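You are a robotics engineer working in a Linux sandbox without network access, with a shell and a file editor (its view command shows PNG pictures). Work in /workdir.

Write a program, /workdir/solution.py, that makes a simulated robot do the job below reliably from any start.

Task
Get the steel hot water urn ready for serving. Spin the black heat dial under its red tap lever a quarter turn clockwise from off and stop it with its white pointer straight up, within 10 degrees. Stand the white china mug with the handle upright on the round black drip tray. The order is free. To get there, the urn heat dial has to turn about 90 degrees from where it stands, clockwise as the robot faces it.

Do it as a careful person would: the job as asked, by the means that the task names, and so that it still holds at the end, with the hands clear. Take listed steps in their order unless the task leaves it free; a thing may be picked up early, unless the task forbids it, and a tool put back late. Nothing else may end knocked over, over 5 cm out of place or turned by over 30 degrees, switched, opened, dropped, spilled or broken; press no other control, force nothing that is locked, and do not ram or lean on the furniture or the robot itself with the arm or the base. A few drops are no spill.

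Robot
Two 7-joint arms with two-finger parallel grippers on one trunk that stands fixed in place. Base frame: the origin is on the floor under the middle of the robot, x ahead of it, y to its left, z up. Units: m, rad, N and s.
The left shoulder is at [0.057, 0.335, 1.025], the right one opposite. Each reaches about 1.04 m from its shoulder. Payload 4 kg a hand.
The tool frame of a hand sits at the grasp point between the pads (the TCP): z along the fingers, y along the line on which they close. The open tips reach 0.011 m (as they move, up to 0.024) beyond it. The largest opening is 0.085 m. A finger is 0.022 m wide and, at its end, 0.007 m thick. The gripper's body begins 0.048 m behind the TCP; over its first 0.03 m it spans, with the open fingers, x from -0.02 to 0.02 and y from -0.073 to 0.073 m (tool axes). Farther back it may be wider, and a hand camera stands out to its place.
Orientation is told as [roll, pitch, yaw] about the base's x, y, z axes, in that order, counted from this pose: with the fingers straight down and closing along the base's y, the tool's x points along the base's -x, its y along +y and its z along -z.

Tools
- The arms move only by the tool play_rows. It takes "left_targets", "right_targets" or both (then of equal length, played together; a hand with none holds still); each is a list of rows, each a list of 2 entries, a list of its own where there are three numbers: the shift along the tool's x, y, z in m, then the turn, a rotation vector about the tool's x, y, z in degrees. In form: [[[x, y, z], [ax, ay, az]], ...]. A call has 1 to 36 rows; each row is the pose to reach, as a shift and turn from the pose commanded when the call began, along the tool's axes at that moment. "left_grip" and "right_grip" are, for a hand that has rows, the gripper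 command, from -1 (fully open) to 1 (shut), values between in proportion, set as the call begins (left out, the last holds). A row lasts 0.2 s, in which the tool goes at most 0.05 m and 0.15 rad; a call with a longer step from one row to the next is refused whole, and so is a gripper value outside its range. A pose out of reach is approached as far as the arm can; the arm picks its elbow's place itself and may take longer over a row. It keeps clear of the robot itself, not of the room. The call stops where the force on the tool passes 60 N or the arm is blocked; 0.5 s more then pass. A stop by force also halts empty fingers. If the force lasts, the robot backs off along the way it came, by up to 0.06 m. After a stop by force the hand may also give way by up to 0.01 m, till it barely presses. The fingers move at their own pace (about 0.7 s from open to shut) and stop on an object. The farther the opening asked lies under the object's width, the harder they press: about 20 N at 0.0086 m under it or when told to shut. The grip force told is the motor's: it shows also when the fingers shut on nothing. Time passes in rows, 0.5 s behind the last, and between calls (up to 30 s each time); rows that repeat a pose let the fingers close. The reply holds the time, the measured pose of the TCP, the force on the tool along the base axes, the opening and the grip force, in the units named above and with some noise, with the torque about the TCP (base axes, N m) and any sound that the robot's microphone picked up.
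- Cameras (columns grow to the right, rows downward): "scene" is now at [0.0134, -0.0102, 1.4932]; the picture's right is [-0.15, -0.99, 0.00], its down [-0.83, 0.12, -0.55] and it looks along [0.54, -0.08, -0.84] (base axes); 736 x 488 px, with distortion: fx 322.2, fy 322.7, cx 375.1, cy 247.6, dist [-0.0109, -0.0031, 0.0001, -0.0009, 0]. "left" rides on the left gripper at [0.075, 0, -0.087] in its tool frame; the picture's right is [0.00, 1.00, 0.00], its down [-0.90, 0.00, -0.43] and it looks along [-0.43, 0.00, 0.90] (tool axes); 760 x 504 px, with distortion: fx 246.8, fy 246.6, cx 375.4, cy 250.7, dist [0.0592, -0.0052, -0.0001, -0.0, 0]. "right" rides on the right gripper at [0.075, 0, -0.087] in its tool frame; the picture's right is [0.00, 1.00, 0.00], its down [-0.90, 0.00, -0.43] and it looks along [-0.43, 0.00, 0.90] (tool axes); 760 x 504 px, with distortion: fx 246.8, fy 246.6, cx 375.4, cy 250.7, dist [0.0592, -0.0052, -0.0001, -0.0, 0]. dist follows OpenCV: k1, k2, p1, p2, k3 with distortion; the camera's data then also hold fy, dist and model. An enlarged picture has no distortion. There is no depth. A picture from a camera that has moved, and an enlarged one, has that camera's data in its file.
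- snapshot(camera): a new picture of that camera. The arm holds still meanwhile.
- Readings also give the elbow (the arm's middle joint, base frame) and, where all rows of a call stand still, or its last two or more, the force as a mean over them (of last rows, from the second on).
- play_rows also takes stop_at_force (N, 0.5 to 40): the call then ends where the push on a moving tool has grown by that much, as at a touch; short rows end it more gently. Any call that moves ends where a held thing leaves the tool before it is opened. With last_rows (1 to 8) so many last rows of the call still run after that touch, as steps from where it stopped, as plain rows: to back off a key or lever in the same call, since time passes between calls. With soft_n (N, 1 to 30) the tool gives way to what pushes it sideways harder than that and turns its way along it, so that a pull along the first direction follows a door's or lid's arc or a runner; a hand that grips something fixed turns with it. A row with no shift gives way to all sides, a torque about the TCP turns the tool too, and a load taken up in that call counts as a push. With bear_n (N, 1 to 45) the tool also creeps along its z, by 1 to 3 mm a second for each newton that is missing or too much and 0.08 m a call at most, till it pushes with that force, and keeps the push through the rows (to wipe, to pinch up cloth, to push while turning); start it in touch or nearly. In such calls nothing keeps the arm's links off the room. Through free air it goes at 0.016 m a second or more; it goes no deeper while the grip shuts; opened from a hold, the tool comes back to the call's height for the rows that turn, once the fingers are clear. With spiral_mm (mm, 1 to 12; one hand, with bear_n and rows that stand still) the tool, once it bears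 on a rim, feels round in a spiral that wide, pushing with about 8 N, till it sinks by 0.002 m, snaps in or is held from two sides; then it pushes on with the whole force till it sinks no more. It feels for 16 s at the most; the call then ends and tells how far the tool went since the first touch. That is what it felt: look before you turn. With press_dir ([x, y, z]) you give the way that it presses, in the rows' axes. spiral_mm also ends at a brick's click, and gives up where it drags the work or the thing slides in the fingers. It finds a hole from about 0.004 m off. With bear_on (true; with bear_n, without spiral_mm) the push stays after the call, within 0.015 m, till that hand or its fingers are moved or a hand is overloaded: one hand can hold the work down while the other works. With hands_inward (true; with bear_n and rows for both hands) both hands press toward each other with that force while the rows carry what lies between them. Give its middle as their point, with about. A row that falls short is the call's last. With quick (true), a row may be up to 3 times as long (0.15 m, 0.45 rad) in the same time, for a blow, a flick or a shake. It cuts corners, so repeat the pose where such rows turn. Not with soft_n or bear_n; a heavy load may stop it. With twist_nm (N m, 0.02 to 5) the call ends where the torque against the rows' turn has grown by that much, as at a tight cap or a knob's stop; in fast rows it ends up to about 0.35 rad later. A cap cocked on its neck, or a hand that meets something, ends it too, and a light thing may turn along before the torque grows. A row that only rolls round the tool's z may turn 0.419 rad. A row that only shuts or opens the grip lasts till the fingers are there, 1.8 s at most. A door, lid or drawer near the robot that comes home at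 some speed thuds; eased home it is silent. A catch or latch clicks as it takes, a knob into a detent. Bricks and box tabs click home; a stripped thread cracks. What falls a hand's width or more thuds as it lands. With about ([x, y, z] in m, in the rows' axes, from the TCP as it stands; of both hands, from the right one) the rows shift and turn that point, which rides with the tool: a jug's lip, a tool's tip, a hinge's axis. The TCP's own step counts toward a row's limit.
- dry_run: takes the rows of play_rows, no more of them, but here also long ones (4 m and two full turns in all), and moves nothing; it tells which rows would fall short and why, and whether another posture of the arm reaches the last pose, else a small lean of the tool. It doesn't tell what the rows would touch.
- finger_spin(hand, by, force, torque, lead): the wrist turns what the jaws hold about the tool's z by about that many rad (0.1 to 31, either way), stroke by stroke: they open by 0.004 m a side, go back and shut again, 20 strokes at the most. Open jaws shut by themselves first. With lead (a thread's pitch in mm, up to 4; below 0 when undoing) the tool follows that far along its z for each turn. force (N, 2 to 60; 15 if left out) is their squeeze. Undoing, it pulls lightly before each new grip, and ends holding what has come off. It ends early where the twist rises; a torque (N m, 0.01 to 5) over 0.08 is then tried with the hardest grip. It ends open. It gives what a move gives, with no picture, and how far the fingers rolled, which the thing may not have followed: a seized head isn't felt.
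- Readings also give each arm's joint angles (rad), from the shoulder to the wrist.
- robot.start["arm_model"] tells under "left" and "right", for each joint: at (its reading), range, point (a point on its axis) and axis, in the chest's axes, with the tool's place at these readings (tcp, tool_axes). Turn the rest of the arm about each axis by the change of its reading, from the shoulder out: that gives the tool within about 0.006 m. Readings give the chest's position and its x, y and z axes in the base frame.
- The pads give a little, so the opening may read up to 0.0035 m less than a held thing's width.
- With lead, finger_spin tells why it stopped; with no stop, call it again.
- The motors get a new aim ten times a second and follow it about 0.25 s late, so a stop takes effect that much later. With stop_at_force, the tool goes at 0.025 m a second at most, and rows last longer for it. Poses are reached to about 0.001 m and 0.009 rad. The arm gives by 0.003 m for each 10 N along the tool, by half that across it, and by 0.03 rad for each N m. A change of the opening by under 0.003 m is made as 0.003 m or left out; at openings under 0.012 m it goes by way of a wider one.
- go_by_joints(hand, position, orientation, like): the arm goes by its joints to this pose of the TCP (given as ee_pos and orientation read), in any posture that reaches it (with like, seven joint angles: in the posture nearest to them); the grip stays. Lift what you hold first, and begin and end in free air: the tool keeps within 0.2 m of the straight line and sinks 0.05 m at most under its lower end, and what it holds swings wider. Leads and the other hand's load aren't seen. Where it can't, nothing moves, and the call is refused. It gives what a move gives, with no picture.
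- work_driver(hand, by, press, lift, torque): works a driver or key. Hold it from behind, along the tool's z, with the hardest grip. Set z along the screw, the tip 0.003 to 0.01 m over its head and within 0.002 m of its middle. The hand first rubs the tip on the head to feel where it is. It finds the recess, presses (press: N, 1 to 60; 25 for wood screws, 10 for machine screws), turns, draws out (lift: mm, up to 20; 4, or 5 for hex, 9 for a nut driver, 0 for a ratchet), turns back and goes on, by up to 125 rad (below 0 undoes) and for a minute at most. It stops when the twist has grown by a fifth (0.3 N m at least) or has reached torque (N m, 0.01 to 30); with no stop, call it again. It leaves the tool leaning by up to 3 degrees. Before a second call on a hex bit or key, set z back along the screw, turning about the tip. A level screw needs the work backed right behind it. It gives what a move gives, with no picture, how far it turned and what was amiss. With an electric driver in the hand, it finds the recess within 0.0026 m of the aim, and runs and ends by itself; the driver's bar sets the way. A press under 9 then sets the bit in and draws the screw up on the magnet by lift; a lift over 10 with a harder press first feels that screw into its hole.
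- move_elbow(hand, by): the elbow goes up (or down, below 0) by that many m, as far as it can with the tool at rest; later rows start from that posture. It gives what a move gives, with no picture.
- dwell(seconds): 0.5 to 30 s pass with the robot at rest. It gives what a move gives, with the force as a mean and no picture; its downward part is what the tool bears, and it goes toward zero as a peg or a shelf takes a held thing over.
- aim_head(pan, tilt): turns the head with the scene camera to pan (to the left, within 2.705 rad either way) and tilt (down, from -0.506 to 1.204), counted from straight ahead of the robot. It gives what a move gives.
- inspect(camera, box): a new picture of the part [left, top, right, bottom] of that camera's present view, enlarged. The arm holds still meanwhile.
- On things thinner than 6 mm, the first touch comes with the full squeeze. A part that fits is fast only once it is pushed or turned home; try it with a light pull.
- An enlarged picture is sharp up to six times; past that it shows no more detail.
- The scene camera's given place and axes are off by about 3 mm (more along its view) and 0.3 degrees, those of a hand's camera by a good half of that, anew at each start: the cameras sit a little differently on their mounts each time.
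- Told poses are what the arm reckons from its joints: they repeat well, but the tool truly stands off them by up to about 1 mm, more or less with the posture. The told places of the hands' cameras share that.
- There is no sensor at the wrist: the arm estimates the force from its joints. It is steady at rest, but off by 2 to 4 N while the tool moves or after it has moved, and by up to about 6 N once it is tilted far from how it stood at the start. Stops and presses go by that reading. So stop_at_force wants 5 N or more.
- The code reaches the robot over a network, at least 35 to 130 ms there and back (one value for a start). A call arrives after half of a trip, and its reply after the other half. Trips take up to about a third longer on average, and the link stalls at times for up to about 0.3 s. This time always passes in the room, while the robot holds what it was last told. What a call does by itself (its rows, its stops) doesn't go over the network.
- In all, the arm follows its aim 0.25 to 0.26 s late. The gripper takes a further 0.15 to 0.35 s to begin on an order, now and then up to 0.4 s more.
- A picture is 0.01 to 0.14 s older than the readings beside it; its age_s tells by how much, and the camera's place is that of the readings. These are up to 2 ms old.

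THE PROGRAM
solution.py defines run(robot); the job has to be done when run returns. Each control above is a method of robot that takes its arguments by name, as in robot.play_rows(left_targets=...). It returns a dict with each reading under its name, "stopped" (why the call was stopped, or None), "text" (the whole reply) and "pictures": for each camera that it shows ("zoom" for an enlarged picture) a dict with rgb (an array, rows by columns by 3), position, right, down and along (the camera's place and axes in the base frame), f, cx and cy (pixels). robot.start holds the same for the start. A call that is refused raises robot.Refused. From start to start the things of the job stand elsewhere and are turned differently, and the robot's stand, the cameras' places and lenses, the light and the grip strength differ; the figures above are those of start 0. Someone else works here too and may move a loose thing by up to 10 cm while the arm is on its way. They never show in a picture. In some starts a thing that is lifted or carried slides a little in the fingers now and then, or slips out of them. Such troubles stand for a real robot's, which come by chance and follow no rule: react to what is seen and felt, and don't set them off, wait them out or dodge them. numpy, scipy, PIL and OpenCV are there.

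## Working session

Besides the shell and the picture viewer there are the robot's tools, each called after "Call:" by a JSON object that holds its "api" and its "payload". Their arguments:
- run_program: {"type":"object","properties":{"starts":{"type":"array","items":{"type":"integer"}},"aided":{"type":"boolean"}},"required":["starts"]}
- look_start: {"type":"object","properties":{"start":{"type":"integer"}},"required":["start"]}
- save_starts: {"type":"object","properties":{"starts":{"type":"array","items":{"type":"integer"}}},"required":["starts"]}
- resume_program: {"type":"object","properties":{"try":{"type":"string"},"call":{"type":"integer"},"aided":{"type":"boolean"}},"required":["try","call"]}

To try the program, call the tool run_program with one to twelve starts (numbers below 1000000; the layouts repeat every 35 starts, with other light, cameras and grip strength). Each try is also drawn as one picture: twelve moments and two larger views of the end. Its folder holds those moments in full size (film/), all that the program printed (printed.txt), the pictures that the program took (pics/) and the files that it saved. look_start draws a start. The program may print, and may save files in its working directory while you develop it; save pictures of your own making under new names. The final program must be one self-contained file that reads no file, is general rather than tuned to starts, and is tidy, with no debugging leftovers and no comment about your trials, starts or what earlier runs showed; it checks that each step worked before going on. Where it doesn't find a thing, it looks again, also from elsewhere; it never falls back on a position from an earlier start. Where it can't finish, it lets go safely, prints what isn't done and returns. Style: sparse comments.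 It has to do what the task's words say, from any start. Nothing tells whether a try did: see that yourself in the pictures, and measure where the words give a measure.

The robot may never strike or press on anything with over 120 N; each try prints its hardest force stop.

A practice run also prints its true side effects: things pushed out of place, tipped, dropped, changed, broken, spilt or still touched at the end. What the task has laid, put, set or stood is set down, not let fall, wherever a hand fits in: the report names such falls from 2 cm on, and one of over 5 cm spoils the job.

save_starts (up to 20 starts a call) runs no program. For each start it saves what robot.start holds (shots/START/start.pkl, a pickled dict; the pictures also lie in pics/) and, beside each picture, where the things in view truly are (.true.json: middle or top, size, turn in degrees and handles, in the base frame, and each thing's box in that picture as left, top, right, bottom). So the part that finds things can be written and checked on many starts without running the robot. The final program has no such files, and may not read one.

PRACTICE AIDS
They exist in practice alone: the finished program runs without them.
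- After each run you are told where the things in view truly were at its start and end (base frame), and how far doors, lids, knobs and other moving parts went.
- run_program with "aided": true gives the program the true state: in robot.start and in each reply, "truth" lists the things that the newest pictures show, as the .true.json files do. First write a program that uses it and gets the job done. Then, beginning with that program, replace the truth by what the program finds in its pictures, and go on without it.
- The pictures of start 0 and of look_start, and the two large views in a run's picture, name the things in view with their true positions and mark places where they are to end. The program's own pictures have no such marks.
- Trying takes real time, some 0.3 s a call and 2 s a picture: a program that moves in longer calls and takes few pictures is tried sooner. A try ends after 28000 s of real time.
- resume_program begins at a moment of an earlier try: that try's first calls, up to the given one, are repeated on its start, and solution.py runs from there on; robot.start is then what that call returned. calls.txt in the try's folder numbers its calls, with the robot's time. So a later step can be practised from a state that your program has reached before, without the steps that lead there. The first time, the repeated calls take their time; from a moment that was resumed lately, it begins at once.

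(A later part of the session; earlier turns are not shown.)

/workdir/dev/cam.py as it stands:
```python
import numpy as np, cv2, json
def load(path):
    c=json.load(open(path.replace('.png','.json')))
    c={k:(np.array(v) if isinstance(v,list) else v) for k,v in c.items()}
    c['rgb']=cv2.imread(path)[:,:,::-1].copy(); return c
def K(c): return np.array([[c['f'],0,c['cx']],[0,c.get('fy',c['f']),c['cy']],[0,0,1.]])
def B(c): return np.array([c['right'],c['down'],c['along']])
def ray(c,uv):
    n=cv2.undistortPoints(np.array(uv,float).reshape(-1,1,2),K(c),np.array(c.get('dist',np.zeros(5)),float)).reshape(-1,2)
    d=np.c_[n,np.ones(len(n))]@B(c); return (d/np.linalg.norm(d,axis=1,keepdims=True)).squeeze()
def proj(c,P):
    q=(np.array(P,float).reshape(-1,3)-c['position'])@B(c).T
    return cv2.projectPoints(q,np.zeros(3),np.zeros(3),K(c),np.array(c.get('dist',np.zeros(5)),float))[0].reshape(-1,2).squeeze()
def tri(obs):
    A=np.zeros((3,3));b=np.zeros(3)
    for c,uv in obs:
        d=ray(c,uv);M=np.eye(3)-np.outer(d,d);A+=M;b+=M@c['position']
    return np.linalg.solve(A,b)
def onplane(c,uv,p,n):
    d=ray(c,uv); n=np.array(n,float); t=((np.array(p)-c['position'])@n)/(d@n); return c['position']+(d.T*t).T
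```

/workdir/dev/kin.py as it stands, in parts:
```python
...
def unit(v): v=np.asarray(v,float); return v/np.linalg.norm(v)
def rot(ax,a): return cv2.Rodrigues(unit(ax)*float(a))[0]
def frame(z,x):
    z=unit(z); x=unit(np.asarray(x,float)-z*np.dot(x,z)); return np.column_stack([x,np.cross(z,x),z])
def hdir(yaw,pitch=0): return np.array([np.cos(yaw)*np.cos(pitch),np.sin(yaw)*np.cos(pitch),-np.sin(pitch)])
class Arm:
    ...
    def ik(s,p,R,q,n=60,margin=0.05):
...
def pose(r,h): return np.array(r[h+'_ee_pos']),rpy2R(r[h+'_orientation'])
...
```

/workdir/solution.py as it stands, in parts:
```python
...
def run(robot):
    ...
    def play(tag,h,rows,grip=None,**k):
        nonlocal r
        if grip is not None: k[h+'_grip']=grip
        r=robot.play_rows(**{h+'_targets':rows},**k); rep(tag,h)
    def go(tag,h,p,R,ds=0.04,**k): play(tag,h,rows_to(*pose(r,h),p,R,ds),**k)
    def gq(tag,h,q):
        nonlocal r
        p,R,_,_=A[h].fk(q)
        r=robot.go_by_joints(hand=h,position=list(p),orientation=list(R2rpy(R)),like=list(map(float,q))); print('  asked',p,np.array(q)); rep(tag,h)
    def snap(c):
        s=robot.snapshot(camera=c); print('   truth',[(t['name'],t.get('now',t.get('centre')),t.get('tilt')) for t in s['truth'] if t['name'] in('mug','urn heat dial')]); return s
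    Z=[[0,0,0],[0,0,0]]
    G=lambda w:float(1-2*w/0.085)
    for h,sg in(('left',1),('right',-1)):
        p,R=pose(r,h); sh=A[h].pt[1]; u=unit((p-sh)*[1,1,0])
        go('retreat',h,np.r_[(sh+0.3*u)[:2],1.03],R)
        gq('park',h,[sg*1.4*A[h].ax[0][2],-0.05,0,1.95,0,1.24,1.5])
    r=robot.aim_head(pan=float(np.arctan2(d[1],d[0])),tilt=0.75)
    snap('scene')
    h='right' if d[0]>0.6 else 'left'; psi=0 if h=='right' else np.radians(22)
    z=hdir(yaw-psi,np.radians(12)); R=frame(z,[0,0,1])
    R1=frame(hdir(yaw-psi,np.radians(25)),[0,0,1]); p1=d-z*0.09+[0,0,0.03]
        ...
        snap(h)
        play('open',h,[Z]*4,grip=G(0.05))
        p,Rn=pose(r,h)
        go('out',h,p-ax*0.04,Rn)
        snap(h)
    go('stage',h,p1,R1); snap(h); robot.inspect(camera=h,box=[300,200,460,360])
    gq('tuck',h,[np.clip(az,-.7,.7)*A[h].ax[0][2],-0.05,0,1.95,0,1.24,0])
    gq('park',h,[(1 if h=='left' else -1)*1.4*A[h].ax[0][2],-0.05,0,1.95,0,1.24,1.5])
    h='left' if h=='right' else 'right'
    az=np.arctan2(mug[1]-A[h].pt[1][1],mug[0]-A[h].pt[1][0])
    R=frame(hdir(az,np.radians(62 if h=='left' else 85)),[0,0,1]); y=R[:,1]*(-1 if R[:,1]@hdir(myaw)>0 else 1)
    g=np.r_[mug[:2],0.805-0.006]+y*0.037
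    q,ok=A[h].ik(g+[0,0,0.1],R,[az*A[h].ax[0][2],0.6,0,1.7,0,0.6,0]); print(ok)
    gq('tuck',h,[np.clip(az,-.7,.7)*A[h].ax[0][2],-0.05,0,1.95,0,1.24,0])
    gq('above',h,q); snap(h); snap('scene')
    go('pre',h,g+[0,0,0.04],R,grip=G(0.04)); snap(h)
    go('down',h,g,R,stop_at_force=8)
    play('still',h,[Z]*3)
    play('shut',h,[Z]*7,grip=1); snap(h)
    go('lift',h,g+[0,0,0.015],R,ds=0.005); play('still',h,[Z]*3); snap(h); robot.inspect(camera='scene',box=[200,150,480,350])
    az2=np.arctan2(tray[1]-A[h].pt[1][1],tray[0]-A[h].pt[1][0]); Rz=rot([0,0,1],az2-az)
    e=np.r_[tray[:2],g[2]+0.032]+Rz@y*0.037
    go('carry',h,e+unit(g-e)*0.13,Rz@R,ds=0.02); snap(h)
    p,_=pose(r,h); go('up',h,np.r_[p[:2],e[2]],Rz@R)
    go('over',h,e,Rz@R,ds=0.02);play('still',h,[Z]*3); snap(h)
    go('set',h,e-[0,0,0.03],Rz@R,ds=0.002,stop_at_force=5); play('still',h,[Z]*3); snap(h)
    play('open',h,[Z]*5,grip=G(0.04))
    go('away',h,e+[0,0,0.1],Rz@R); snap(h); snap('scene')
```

View /workdir/pics/a.png

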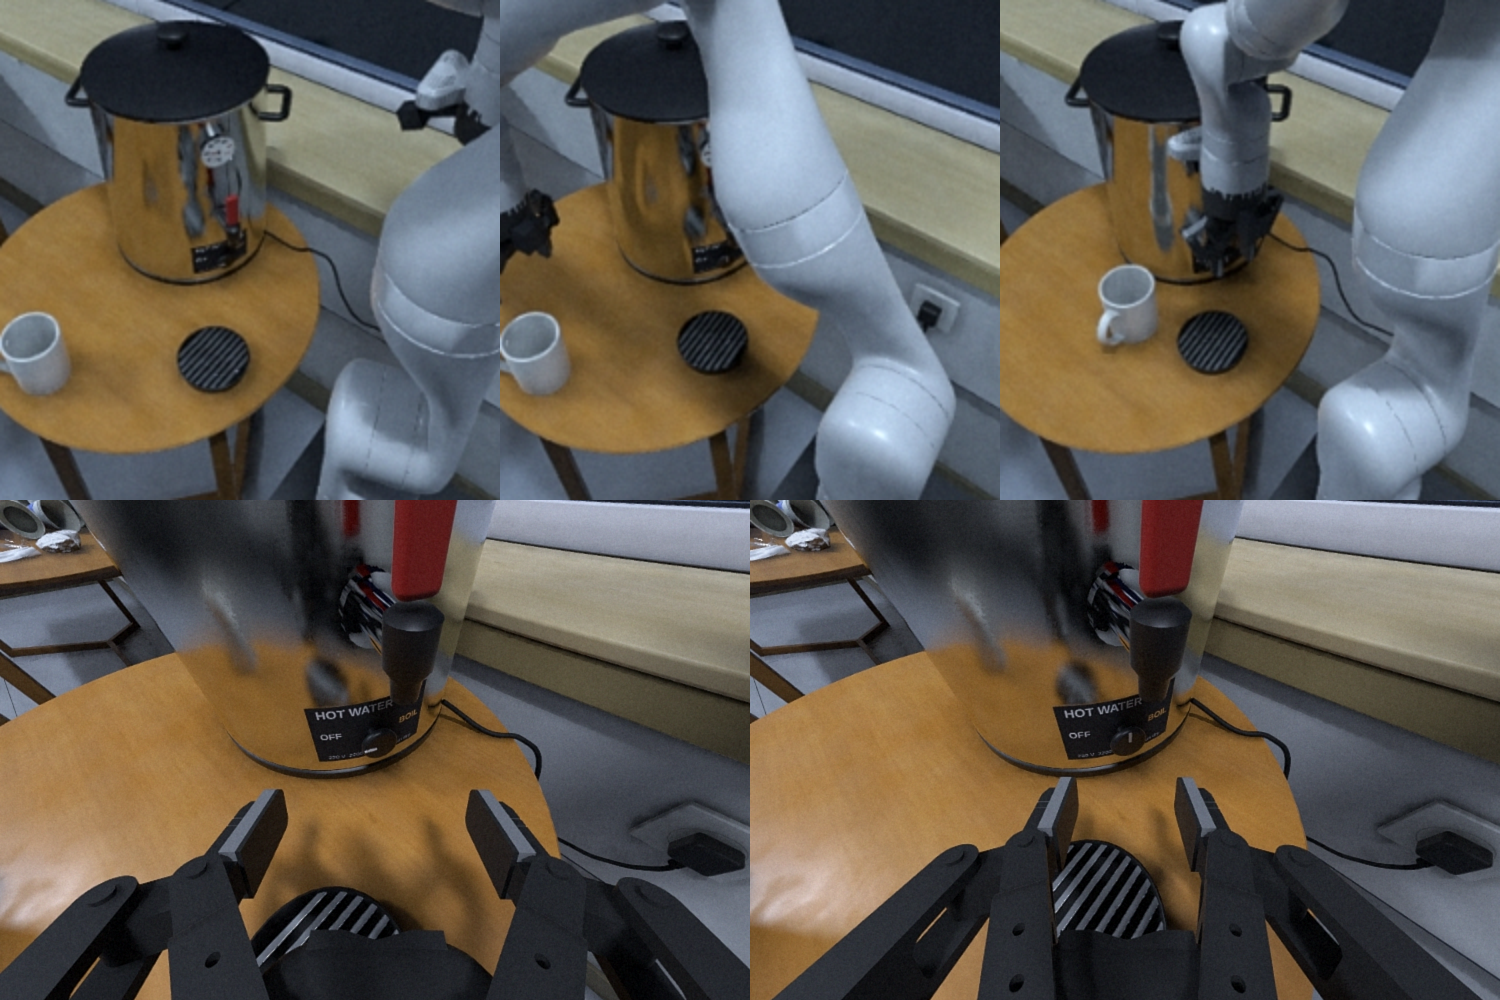

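View /workdir/pics/b.png

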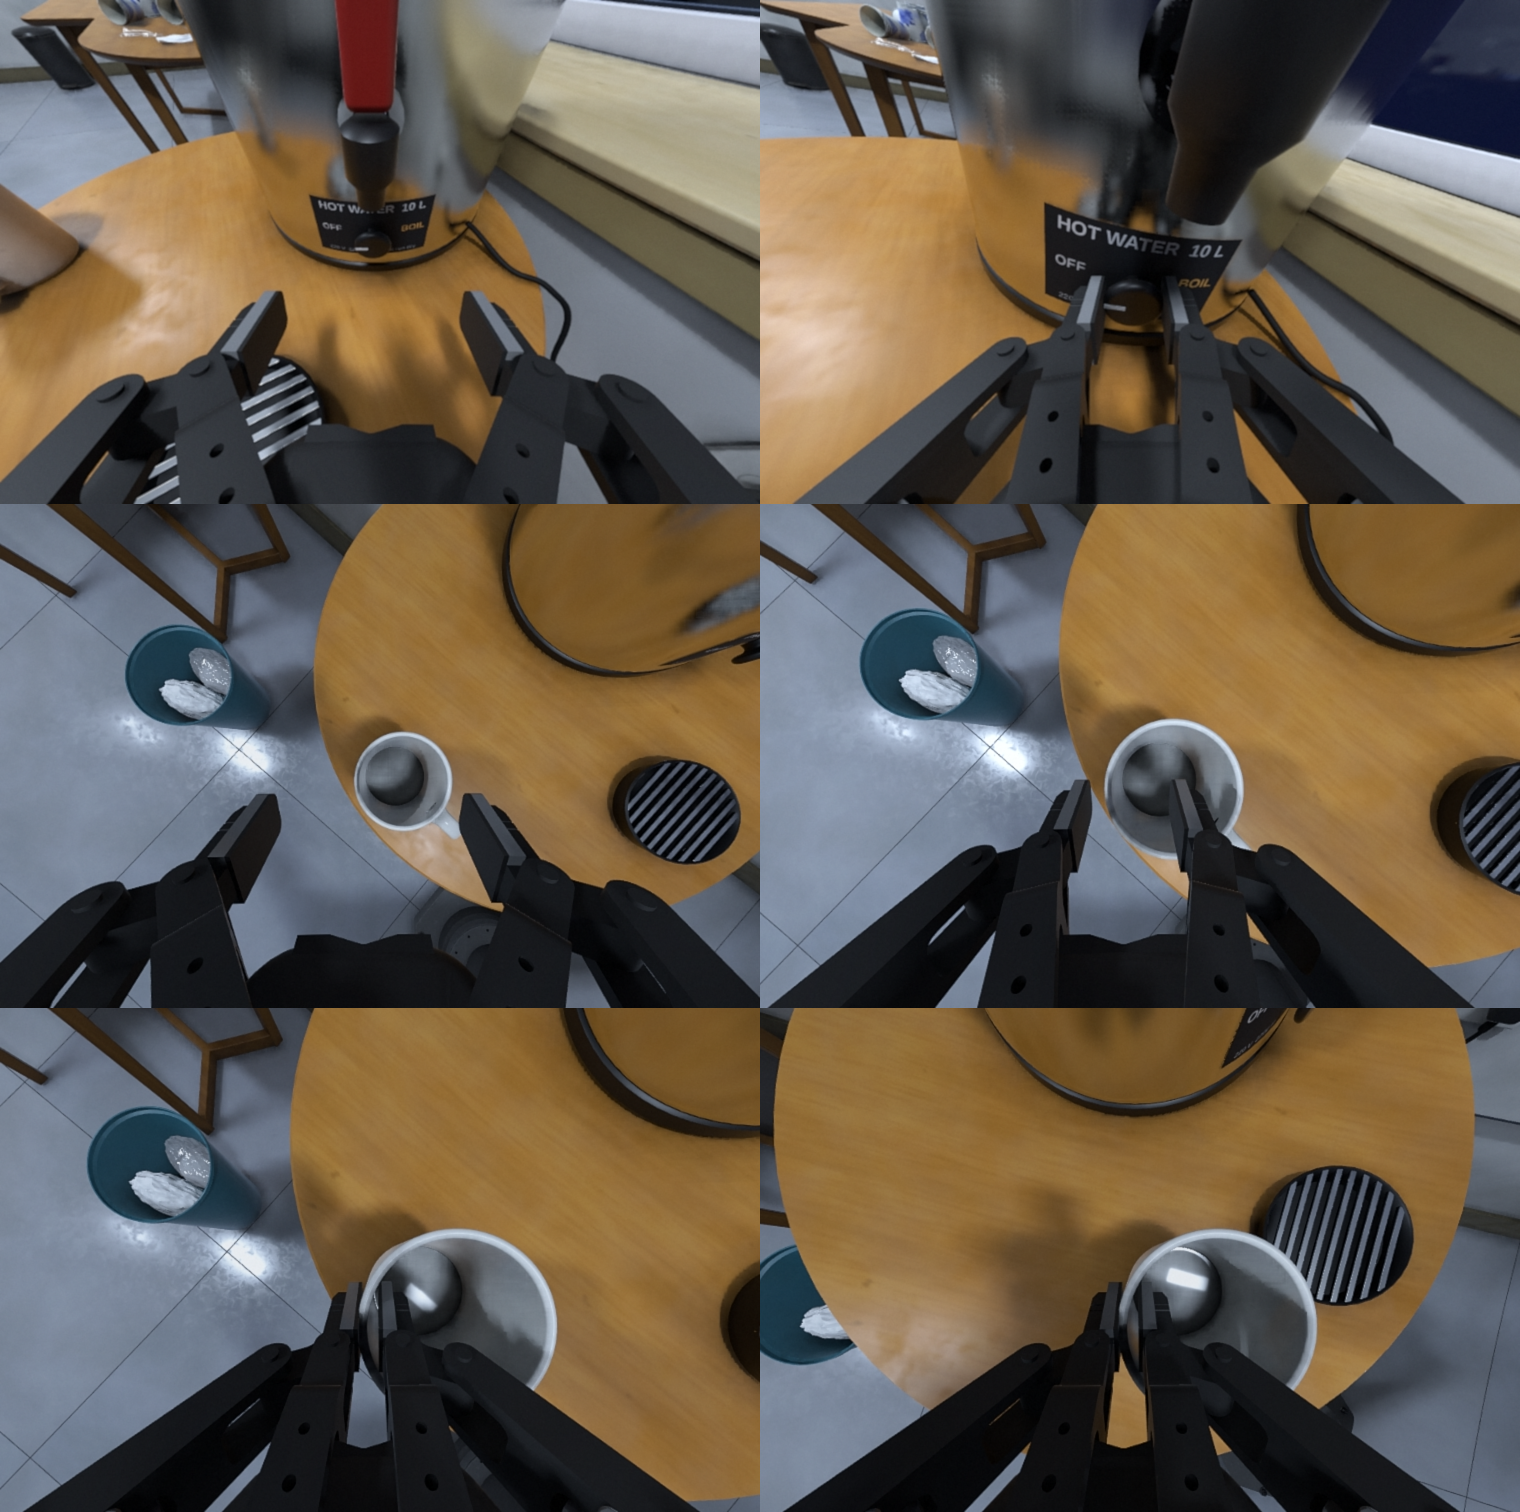

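```bash
cd /workdir; python -c "
import sys; sys.path.insert(0,'dev')
from cam import *
P='runs/005_start1/pics/'
out=[]
for n in ['013_left','019_left','021_zoom','023_left','027_left','033_left','036_left','039_left','052_left']:
    c=load(P+n+'.png'); im=c['rgb'][:,:,::-1].copy()
    im=np.clip(255*(im/255.)**0.7,0,255).astype(np.uint8)
    a=np.linspace(0,6.28,40)
    for ctr,col in(((0.35,-0.43),(0,255,0)),((0.37,-0.452),(255,0,255))):
        for u in proj(c,np.c_[ctr[0]+.054*np.cos(a),ctr[1]+.054*np.sin(a),a*0+.729]): cv2.circle(im,(int(u[0]),int(u[1])),2,col,-1)
    cv2.putText(im,n,(10,30),0,1,(255,255,255),2)
    out.append(cv2.resize(im,(570,378)))
cv2.imwrite('pics/a.png',np.vstack([np.hstack(out[i:i+3]) for i in(0,3,6)]))
"
```

```text
Traceback (most recent call last):
  File "<string>", line 11, in <module>
    for u in proj(c,np.c_[ctr[0]+.054*np.cos(a),ctr[1]+.054*np.sin(a),a*0+.729]): cv2.circle(im,(int(u[0]),int(u[1])),2,col,-1)
                                                                                  ~~~~~~~~~~^^^^^^^^^^^^^^^^^^^^^^^^^^^^^^^^^^^
cv2.error: OpenCV(4.12.0) :-1: error: (-5:Bad argument) in function 'circle'
> Overload resolution failed:
>  - Can't parse 'center'. Sequence item with index 0 has a wrong type
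>  - Can't parse 'center'. Sequence item with index 0 has a wrong type
```

View /workdir/pics/a.png

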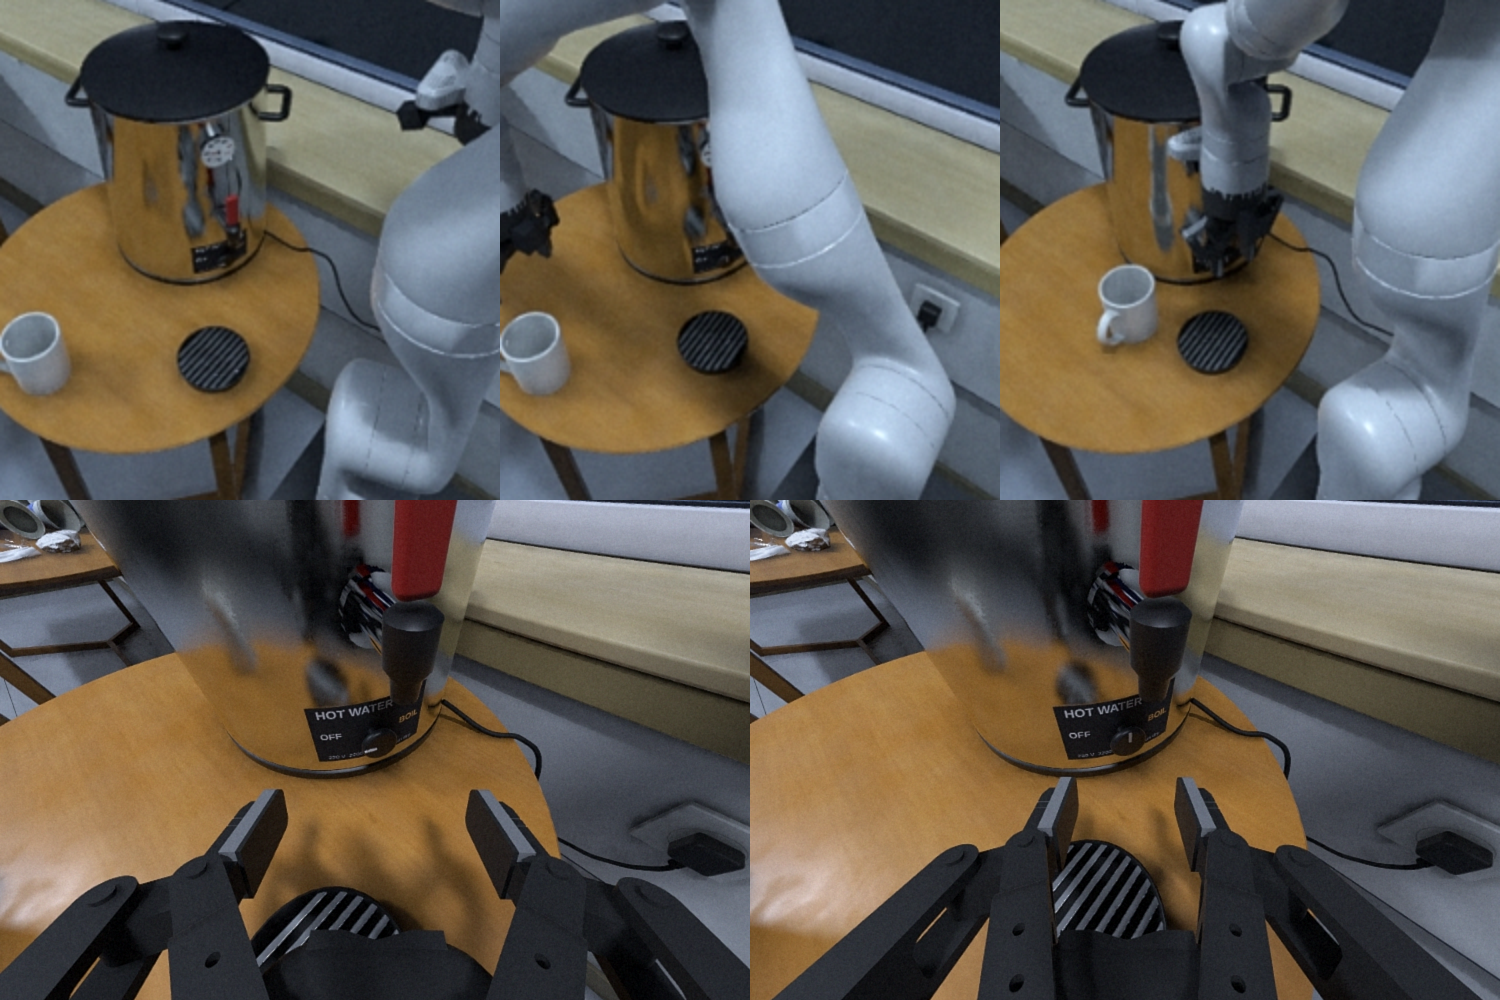

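```bash
cd /workdir; python -c "
import sys; sys.path.insert(0,'dev')
from cam import *
P='runs/005_start1/pics/'
out=[]
for n in ['013_left','019_left','021_zoom','023_left','027_left','033_left','036_left','039_left','052_left']:
    c=load(P+n+'.png'); im=c['rgb'][:,:,::-1].copy()
    im=np.clip(255*(im/255.)**0.7,0,255).astype(np.uint8)
    a=np.linspace(0,6.28,40)
    for ctr,col in(((0.35,-0.43),(0,255,0)),((0.37,-0.452),(255,0,255))):
        for u in proj(c,np.c_[ctr[0]+.054*np.cos(a),ctr[1]+.054*np.sin(a),a*0+.729]).clip(-10,2000): cv2.circle(im,(int(u[0]),int(u[1])),2,col,-1)
    cv2.putText(im,n,(10,30),0,1,(255,255,255),2)
    out.append(cv2.resize(im,(570,378)))
cv2.imwrite('pics/a.png',np.vstack([np.hstack(out[i:i+3]) for i in(0,3,6)]))
"
```

```text
(no output)
```

View /workdir/pics/a.png

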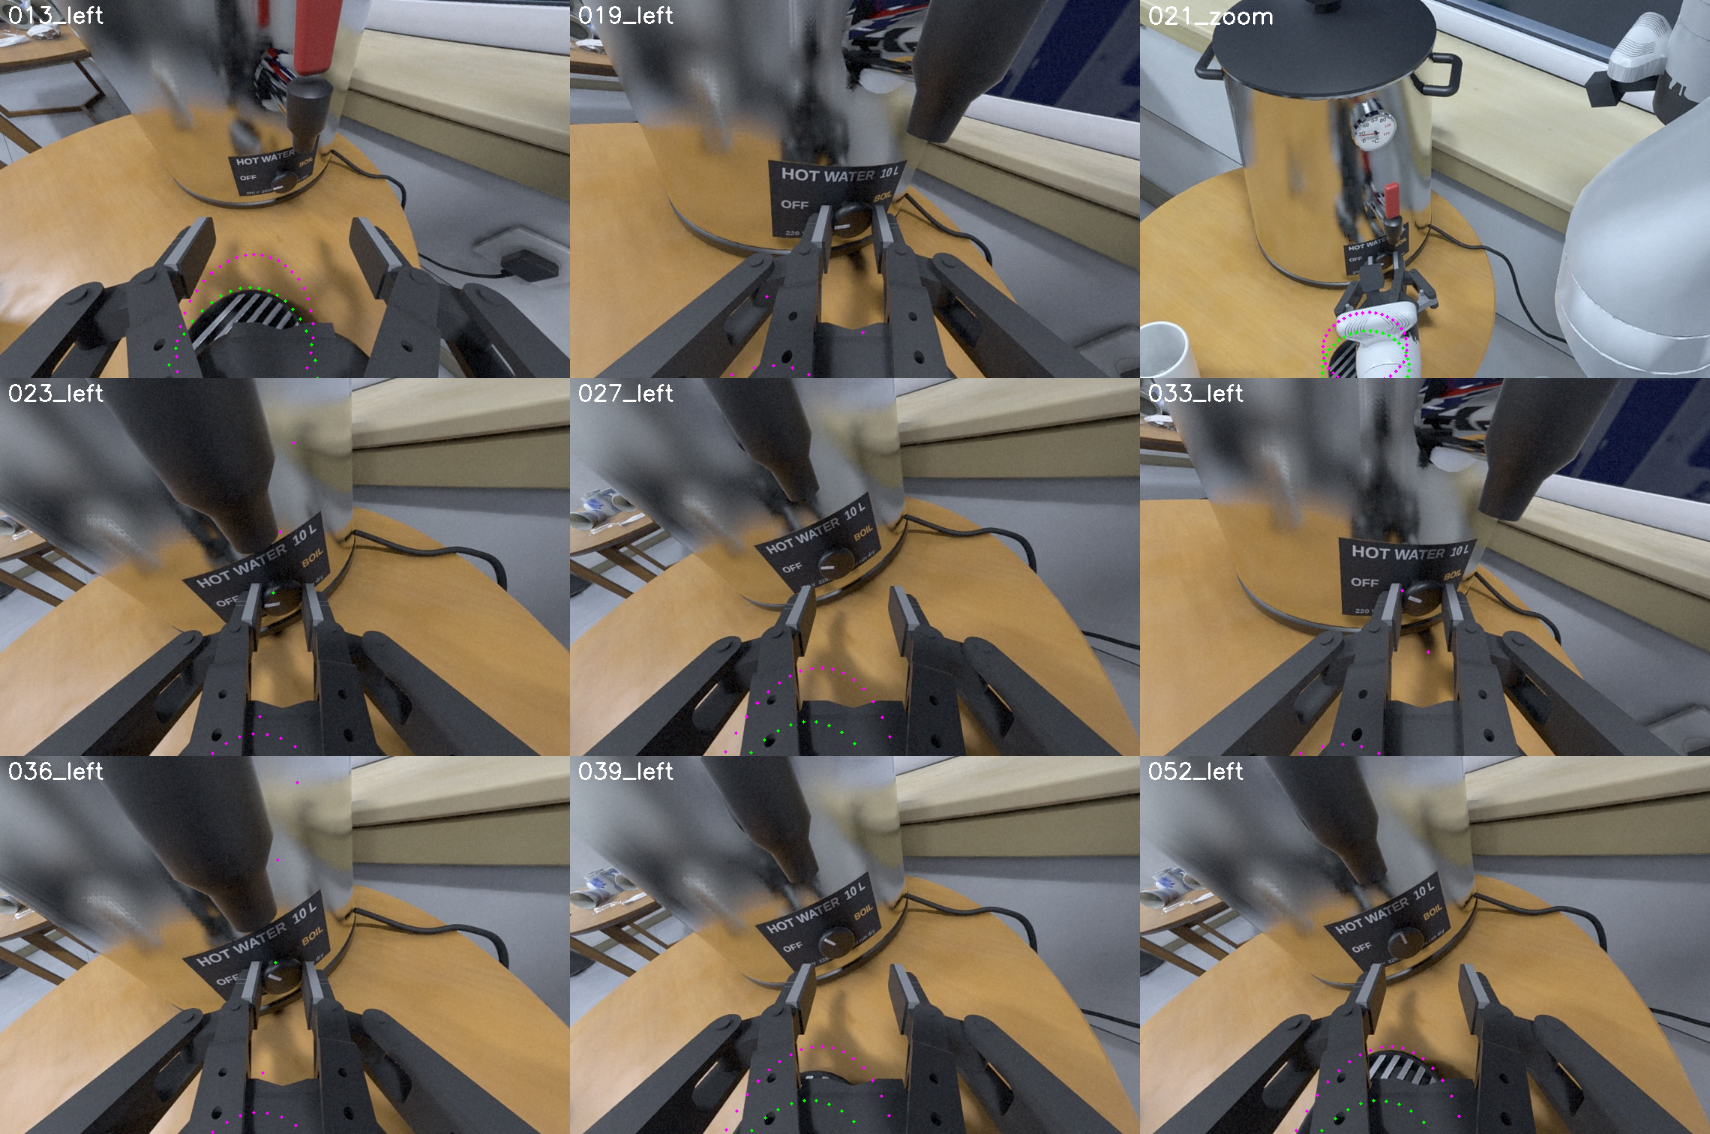

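```bash
cd /workdir; cat > dev/t3.py <<'E'
import sys; sys.path.insert(0,'dev')
from cam import *; from kin import *
import pickle,re
np.set_printoptions(precision=4,suppress=True)
st=pickle.load(open('shots/1/start.pkl','rb')); A=Arm(st,'left')
for l in open('runs/005_start1/printed.txt'):
    m=re.match(r'(pre|in|turn|out) (\S+) (\[.*?\]) (\[.*?\])',l)
    if m and float(m[2])<80:
        p,R,P,_=A.fk(eval(m[4])); t=(np.array([.35,-.43,.729])-p)@R
        print(m[1],eval(m[3]),p,'pitch',np.degrees(np.arcsin(-R[2,2])).round(1),'roll',np.degrees(np.arcsin(R[2,1])).round(1),'tray top in tool',t)
P='runs/005_start0/pics/'
# mug rim
def circ(e):
    A=np.c_[2*e[:,:2],np.ones(len(e))]; x=np.linalg.lstsq(A,(e[:,:2]**2).sum(1),rcond=None)[0]; return x[:2],np.sqrt(x[2]+x[0]**2+x[1]**2)
c=load(P+'062_left.png'); print(circ(onplane(c,[(354,277),(403,228),(453,278),(403,327)],[0,0,.805],[0,0,1])))
c=load(P+'065_left.png'); print(circ(onplane(c,[(345,286),(413,215),(484,286)],[0,0,.805],[0,0,1])))
E
python dev/t3.py;  python -c "
from PIL import Image
P='runs/005_start0/pics/'
im=Image.new('RGB',(1520,1512))
for i,n in enumerate(['020_zoom','054_zoom','074_zoom','085_left','088_left','008_scene']):
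    im.paste(Image.open(P+n+'.png'),(i%2*760,i//2*504))
im.save('pics/b.png')
"
```

```text
pre [0.3978, -0.5222, 0.7764] [ 0.3976 -0.5225  0.7752] pitch 7.5 roll 11.2 tray top in tool [-0.0529 -0.036  -0.0941]
in [0.418, -0.5427, 0.7707] [ 0.4173 -0.5435  0.7707] pitch 7.7 roll 11.2 tray top in tool [-0.0528 -0.0353 -0.123 ]
turn [0.4142, -0.5464, 0.7745] [ 0.4134 -0.5474  0.775 ] pitch 18.2 roll -16.4 tray top in tool [-0.0923 -0.0166 -0.1054]
out [0.3811, -0.5281, 0.7729] [ 0.3809 -0.5288  0.773 ] pitch 18.1 roll -16.5 tray top in tool [-0.0821 -0.029  -0.0713]
pre [0.3972, -0.5226, 0.7737] [ 0.397  -0.5229  0.7735] pitch 7.7 roll 11.0 tray top in tool [-0.0515 -0.037  -0.0938]
in [0.4173, -0.5444, 0.771] [ 0.4167 -0.5447  0.7702] pitch 7.4 roll 10.8 tray top in tool [-0.0517 -0.0368 -0.1236]
turn [0.4144, -0.5465, 0.7747] [ 0.4143 -0.5469  0.7745] pitch 18.1 roll -16.7 tray top in tool [-0.0916 -0.0158 -0.106 ]
out [0.3807, -0.5288, 0.7739] [ 0.3809 -0.5292  0.7737] pitch 18.1 roll -16.7 tray top in tool [-0.0829 -0.0292 -0.0711]
pre [0.3973, -0.5224, 0.7737] [ 0.3981 -0.5227  0.7733] pitch 7.3 roll 11.4 tray top in tool [-0.0506 -0.0357 -0.095 ]
in [0.4173, -0.5441, 0.7717] [ 0.4166 -0.5448  0.771 ] pitch 7.6 roll 10.8 tray top in tool [-0.0528 -0.0368 -0.1234]
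turn [0.4147, -0.5471, 0.7748] [ 0.4149 -0.5476  0.7752] pitch 18.4 roll -16.8 tray top in tool [-0.0931 -0.0154 -0.1062]
out [0.3809, -0.5299, 0.7741] [ 0.3808 -0.5306  0.775 ] pitch 18.4 roll -16.7 tray top in tool [-0.0851 -0.0296 -0.0712]
(array([0.6776, 0.3079]), np.float64(0.04093786293273262))
(array([0.6778, 0.308 ]), np.float64(0.04084685279485145))
```

View /workdir/pics/b.png

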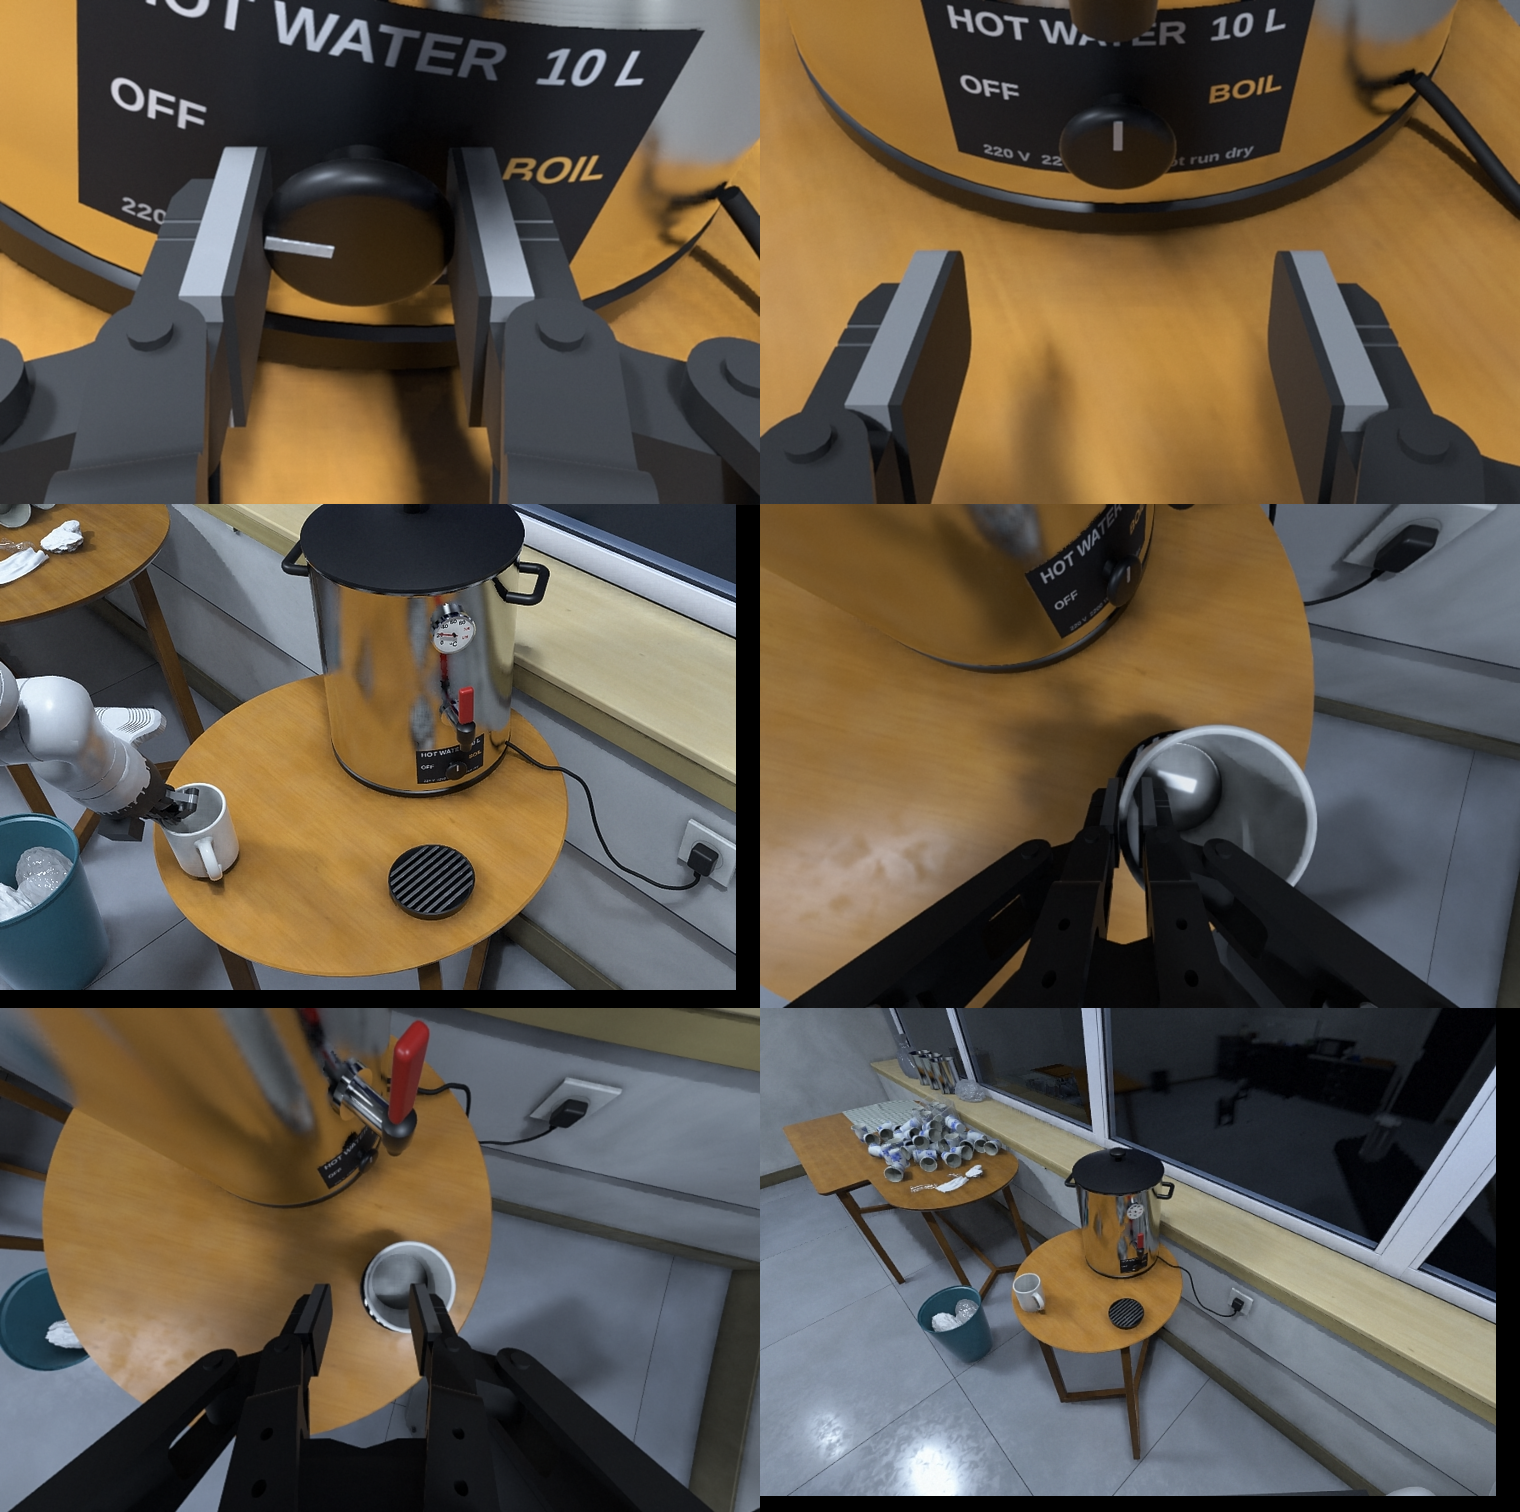

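```bash
cd /workdir; cp solution.py dev/exp1.py; python - <<'E'
s=open('dev/exp1.py').read()
head=s[:s.index("    for h,sg in(('left',1)")]
head+='''
    h='left'
    R=frame(hdir(-0.15,np.radians(30)),[0,0,1]); p1=np.array([0.76,0.19,0.87])
    p,R_=pose(r,h); sh=A[h].pt[1]; u=unit((p-sh)*[1,1,0])
    go('retreat',h,np.r_[(sh+0.3*u)[:2],1.03],R_)
    p,R_=pose(r,'right'); go('retreat','right',np.array([0.35,-0.4,1.03]),R_)
    gq('tuck',h,[0,-0.05,0,1.95,0,1.24,0])
    q,ok=A[h].ik(p1,R,[0.2,1.1,0,1.7,0,-1.2,0]); gq('stage',h,q)
    r=robot.aim_head(pan=0.2,tilt=0.8)
    for w in (0.05,0.03):
      for pit,rol in ((7.5,11),(7.5,0),(2,0),(12,0),(12,20),(12,-20),(12,35),(18,20)) if w>0.04 else ((7.5,11),(12,20),(12,35)):
        R=frame(hdir(-0.15,np.radians(pit)),[0,0,1])@rot([0,0,1],np.radians(-rol))
        go('pre',h,np.array([0.78,0.19,0.785]),R,grip=G(w))
        go('pre',h,np.array([0.78,0.19,0.785]),R)
        go('down',h,np.array([0.78,0.19,0.715]),R,ds=0.002,stop_at_force=6)
        play('still',h,[Z]*3)
        p,Rn=pose(r,h); print('RESULT',w,pit,rol,'height',round(p[2]-0.71,4),'up in tool',Rn[2],'F',r[h+'_ft_force'],'T',r[h+'_torque'])
        if pit==7.5 and rol==11: robot.inspect(camera='scene',box=[280,170,480,330])
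        go('up',h,p+[0,0,0.04],Rn)
'''
open('solution.py','w').write(head)
E
```

```text
(no output)
```

Call:
{"api": "run_program", "payload": {"starts": [18], "aided": true}}

```text
start 18: the program ran to its end; ended at 121 s after 62 calls; force stops 0; side effects: none; picture: runs/006_start18/film.png
truly, at the start (base frame, m): urn heat dial middle [0.771, -0.02, 0.768], turned to 0.0 degrees (shut 0.0, open 180.0); mug middle [0.739, 0.328, 0.757], turned -129.0 degrees; urn drip grid top [0.628, 0.009, 0.728], turned 160.0 degrees; urn tap lever middle [0.739, -0.031, 0.908], turned to 0.0 degrees (shut 0.0, open 60.0); drip tray middle [0.622, 0.014, 0.719], turned -135.0 degrees
truly, at the end (base frame, m): urn heat dial middle [0.771, -0.02, 0.768], turned to 0.0 degrees (shut 0.0, open 180.0); mug middle [0.739, 0.328, 0.757], turned -129.0 degrees; urn drip grid top [0.628, 0.009, 0.728], turned 160.0 degrees; hot water urn middle [0.879, 0.02, 0.877], turned -70.0 degrees; drip tray middle [0.622, 0.014, 0.719], turned -135.0 degrees; urn tap lever middle [0.739, -0.031, 0.908], turned to 0.0 degrees (shut 0.0, open 60.0); thermometer needle middle [0.772, -0.011, 0.986], turned to -80.0 degrees (shut -120.0, open 120.0); urn lid middle [0.907, 0.03, 1.071], turned -70.0 degrees
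truly, parts that move: urn heat dial turns from 0 (shut) to 180 (open) degrees: 0 at the start, 0 to 0 on the way, 0 at the end; urn tap lever turns from 0 (shut) to 60 (open) degrees: 0 at the start, 0 to 0 on the way, 0 at the end; thermometer needle turns from -120 (shut) to 120 (open) degrees: -80 at the start, -80 to -80 on the way, -80 at the end
0.793] [0.178, 1.278, -0.059, 1.787, -0.056, -1.363, -0.127] F [3.8, -1.9, 1.0] T [-0.08, -0.2, 0.03] w 0.0304 0.2 None []
pre 103.1 [0.7799, 0.1895, 0.7848] [0.133, 1.253, -0.122, 1.791, -0.045, -1.271, -0.225] F [3.7, -2.1, 1.7] T [-0.07, 0.06, 0.15] w 0.0304 0.2 None []
pre 103.8 [0.7801, 0.1902, 0.7851] [0.131, 1.246, -0.122, 1.792, -0.045, -1.258, -0.227] F [4.6, -1.5, 1.4] T [-0.16, 0.04, -0.07] w 0.0304 0.0 None []
down 109.1 [0.7802, 0.1901, 0.7455] [0.134, 1.337, -0.115, 1.735, -0.035, -1.286, -0.232] F [3.6, -1.5, 1.8] T [-0.11, -0.04, 0.06] w 0.0304 0.2 stopped in row 23 (left hand): the force on the tool changed by as much as was asked; the commanded pose now lies on the row's line, as far along as the tool got ["stopped in row 23 (left hand): the force on the tool changed by as much as was asked; the commanded pose now lies on the row's line, as far along as the tool got"]
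still 110.3 [0.7803, 0.19, 0.7456] [0.134, 1.337, -0.115, 1.735, -0.035, -1.286, -0.232] F [4.0, -1.6, 2.3] T [-0.13, -0.02, 0.09] w 0.0304 0.0 None []
RESULT 0.03 12 20 height 0.0356 up in tool [ 0.9172  0.3357 -0.2146] F [4.0, -1.6, 2.3] T [-0.13, -0.02, 0.09]
up 111.4 [0.7797, 0.1907, 0.7856] [0.129, 1.244, -0.122, 1.796, -0.044, -1.258, -0.227] F [3.9, -1.2, -0.1] T [-0.13, -0.27, -0.06] w 0.0304 0.0 None []
pre 112.6 [0.7802, 0.1903, 0.7846] [0.061, 1.264, -0.223, 1.789, -0.03, -1.265, -0.389] F [2.5, -1.3, 0.2] T [-0.15, -0.26, -0.01] w 0.0304 0.0 None []
pre 113.3 [0.7802, 0.1901, 0.785] [0.063, 1.262, -0.223, 1.789, -0.028, -1.265, -0.387] F [2.7, -1.3, 0.2] T [-0.15, -0.28, -0.03] w 0.0304 0.2 None []
down 118.6 [0.7799, 0.1887, 0.7436] [0.07, 1.36, -0.211, 1.728, -0.012, -1.299, -0.396] F [3.3, -0.8, 2.2] T [-0.2, -0.04, 0.05] w 0.0304 0.1 stopped in row 24 (left hand): the force on the tool changed by as much as was asked; the commanded pose now lies on the row's line, as far along as the tool got ["stopped in row 24 (left hand): the force on the tool changed by as much as was asked; the commanded pose now lies on the row's line, as far along as the tool got"]
still 119.8 [0.7801, 0.1887, 0.7438] [0.07, 1.361, -0.211, 1.728, -0.012, -1.3, -0.396] F [3.6, -0.7, 1.9] T [-0.2, -0.08, 0.02] w 0.0304 0.1 None []
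RESULT 0.03 12 35 height 0.0338 up in tool [ 0.8028  0.5585 -0.2088] F [3.6, -0.7, 1.9] T [-0.2, -0.08, 0.02]
up 120.8 [0.7793, 0.1894, 0.7833] [0.063, 1.265, -0.223, 1.791, -0.03, -1.267, -0.387] F [4.0, -1.7, 0.3] T [-0.16, -0.23, -0.03] w 0.0304 0.1 None []
```

```bash
cd /workdir; grep -E "RESULT" runs/006_start18/printed.txt;  grep -E "^(pre|down)" runs/006_start18/printed.txt | cut -c1-220 | head -12
```

```text
RESULT 0.05 7.5 11 height 0.0429 up in tool [ 0.9721  0.1931 -0.1332] F [2.3, -1.7, 2.0] T [-0.17, -0.12, 0.07]
RESULT 0.05 7.5 0 height 0.0409 up in tool [ 0.9911  0.0009 -0.1334] F [4.1, -2.0, 2.8] T [-0.07, 0.16, 0.16]
RESULT 0.05 2 0 height 0.0494 up in tool [ 0.9993 -0.0033 -0.0366] F [5.5, -0.6, 2.7] T [-0.17, -0.07, 0.01]
RESULT 0.05 12 0 height 0.0336 up in tool [ 0.9766  0.0019 -0.2151] F [4.3, -1.6, 2.5] T [-0.15, 0.09, 0.18]
RESULT 0.05 12 20 height 0.0363 up in tool [ 0.9192  0.3362 -0.2051] F [3.1, -1.6, 3.1] T [-0.24, 0.17, 0.26]
RESULT 0.05 12 -20 height 0.0361 up in tool [ 0.9208 -0.3298 -0.2085] F [3.6, -1.0, 2.5] T [-0.08, -0.02, 0.03]
RESULT 0.05 12 35 height 0.035 up in tool [ 0.801   0.5603 -0.2108] F [2.6, -0.6, 1.9] T [-0.16, -0.07, -0.01]
RESULT 0.05 18 20 height 0.0262 up in tool [ 0.8944  0.3225 -0.3101] F [4.2, -0.2, 2.0] T [-0.13, 0.13, -0.1]
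RESULT 0.03 7.5 11 height 0.0428 up in tool [ 0.9733  0.1861 -0.1347] F [3.1, -1.0, 0.9] T [-0.2, -0.22, -0.02]
RESULT 0.03 12 20 height 0.0356 up in tool [ 0.9172  0.3357 -0.2146] F [4.0, -1.6, 2.3] T [-0.13, -0.02, 0.09]
RESULT 0.03 12 35 height 0.0338 up in tool [ 0.8028  0.5585 -0.2088] F [3.6, -0.7, 1.9] T [-0.2, -0.08, 0.02]
pre 21.1 [0.7804, 0.1907, 0.785] [0.18, 1.302, -0.052, 1.772, -0.052, -1.377, -0.131] F [3.6, -2.1, 1.5] T [-0.13, -0.09, 0.29] w 0.0506 0.2 None []
pre 21.9 [0.7795, 0.1896, 0.7848] [0.178, 1.299, -0.058, 1.775, -0.051, -1.372, -0.138] F [3.7, -2.1, 0.4] T [-0.16, -0.23, 0.07] w 0.0506 0.1 None []
down 26.1 [0.7799, 0.1897, 0.7529] [0.18, 1.374, -0.054, 1.723, -0.047, -1.391, -0.141] F [2.3, -1.7, 2.4] T [-0.15, -0.07, 0.06] w 0.0506 0.1 stopped in row 18 (left hand): the force on the tool changed by as much as wa
pre 29.4 [0.7807, 0.1896, 0.7844] [0.23, 1.3, 0.016, 1.77, -0.075, -1.374, -0.01] F [4.8, -1.2, 1.1] T [-0.09, -0.21, 0.11] w 0.0506 0.0 None []
pre 30.2 [0.7806, 0.1909, 0.7853] [0.227, 1.292, 0.014, 1.777, -0.072, -1.361, -0.014] F [3.7, -0.9, 1.1] T [-0.09, -0.19, -0.02] w 0.0506 0.1 None []
down 34.9 [0.7797, 0.1899, 0.7506] [0.229, 1.374, 0.014, 1.723, -0.075, -1.386, -0.016] F [3.8, -2.8, 2.5] T [-0.07, 0.09, 0.31] w 0.0506 0.1 stopped in row 21 (left hand): the force on the tool changed by as much as was
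pre 38.0 [0.7806, 0.1901, 0.7846] [0.232, 1.367, 0.019, 1.735, -0.079, -1.491, -0.014] F [4.7, -1.7, 0.5] T [-0.29, -0.23, -0.02] w 0.0506 0.0 None []
pre 38.8 [0.7791, 0.19, 0.7854] [0.234, 1.363, 0.017, 1.74, -0.08, -1.494, -0.012] F [4.1, -1.9, 0.7] T [-0.23, -0.22, -0.01] w 0.0506 0.1 None []
down 42.7 [0.7805, 0.1897, 0.7589] [0.234, 1.422, 0.019, 1.691, -0.08, -1.497, -0.016] F [4.8, -0.9, 1.6] T [-0.22, -0.13, 0.03] w 0.0506 0.0 stopped in row 17 (left hand): the force on the tool changed by as much as was
pre 45.8 [0.7805, 0.1905, 0.7852] [0.223, 1.243, 0.01, 1.794, -0.068, -1.264, -0.01] F [3.4, -1.0, 1.6] T [-0.06, -0.08, -0.05] w 0.0506 0.0 None []
pre 46.6 [0.7801, 0.1894, 0.785] [0.229, 1.241, 0.012, 1.794, -0.073, -1.258, -0.003] F [3.6, -2.0, 1.8] T [0.0, -0.07, 0.04] w 0.0506 0.1 None []
down 52.1 [0.78, 0.1898, 0.7433] [0.227, 1.333, 0.012, 1.737, -0.073, -1.278, -0.009] F [3.1, -1.5, 2.2] T [-0.15, 0.08, 0.2] w 0.0506 0.0 stopped in row 25 (left hand): the force on the tool changed by as much as was as
```

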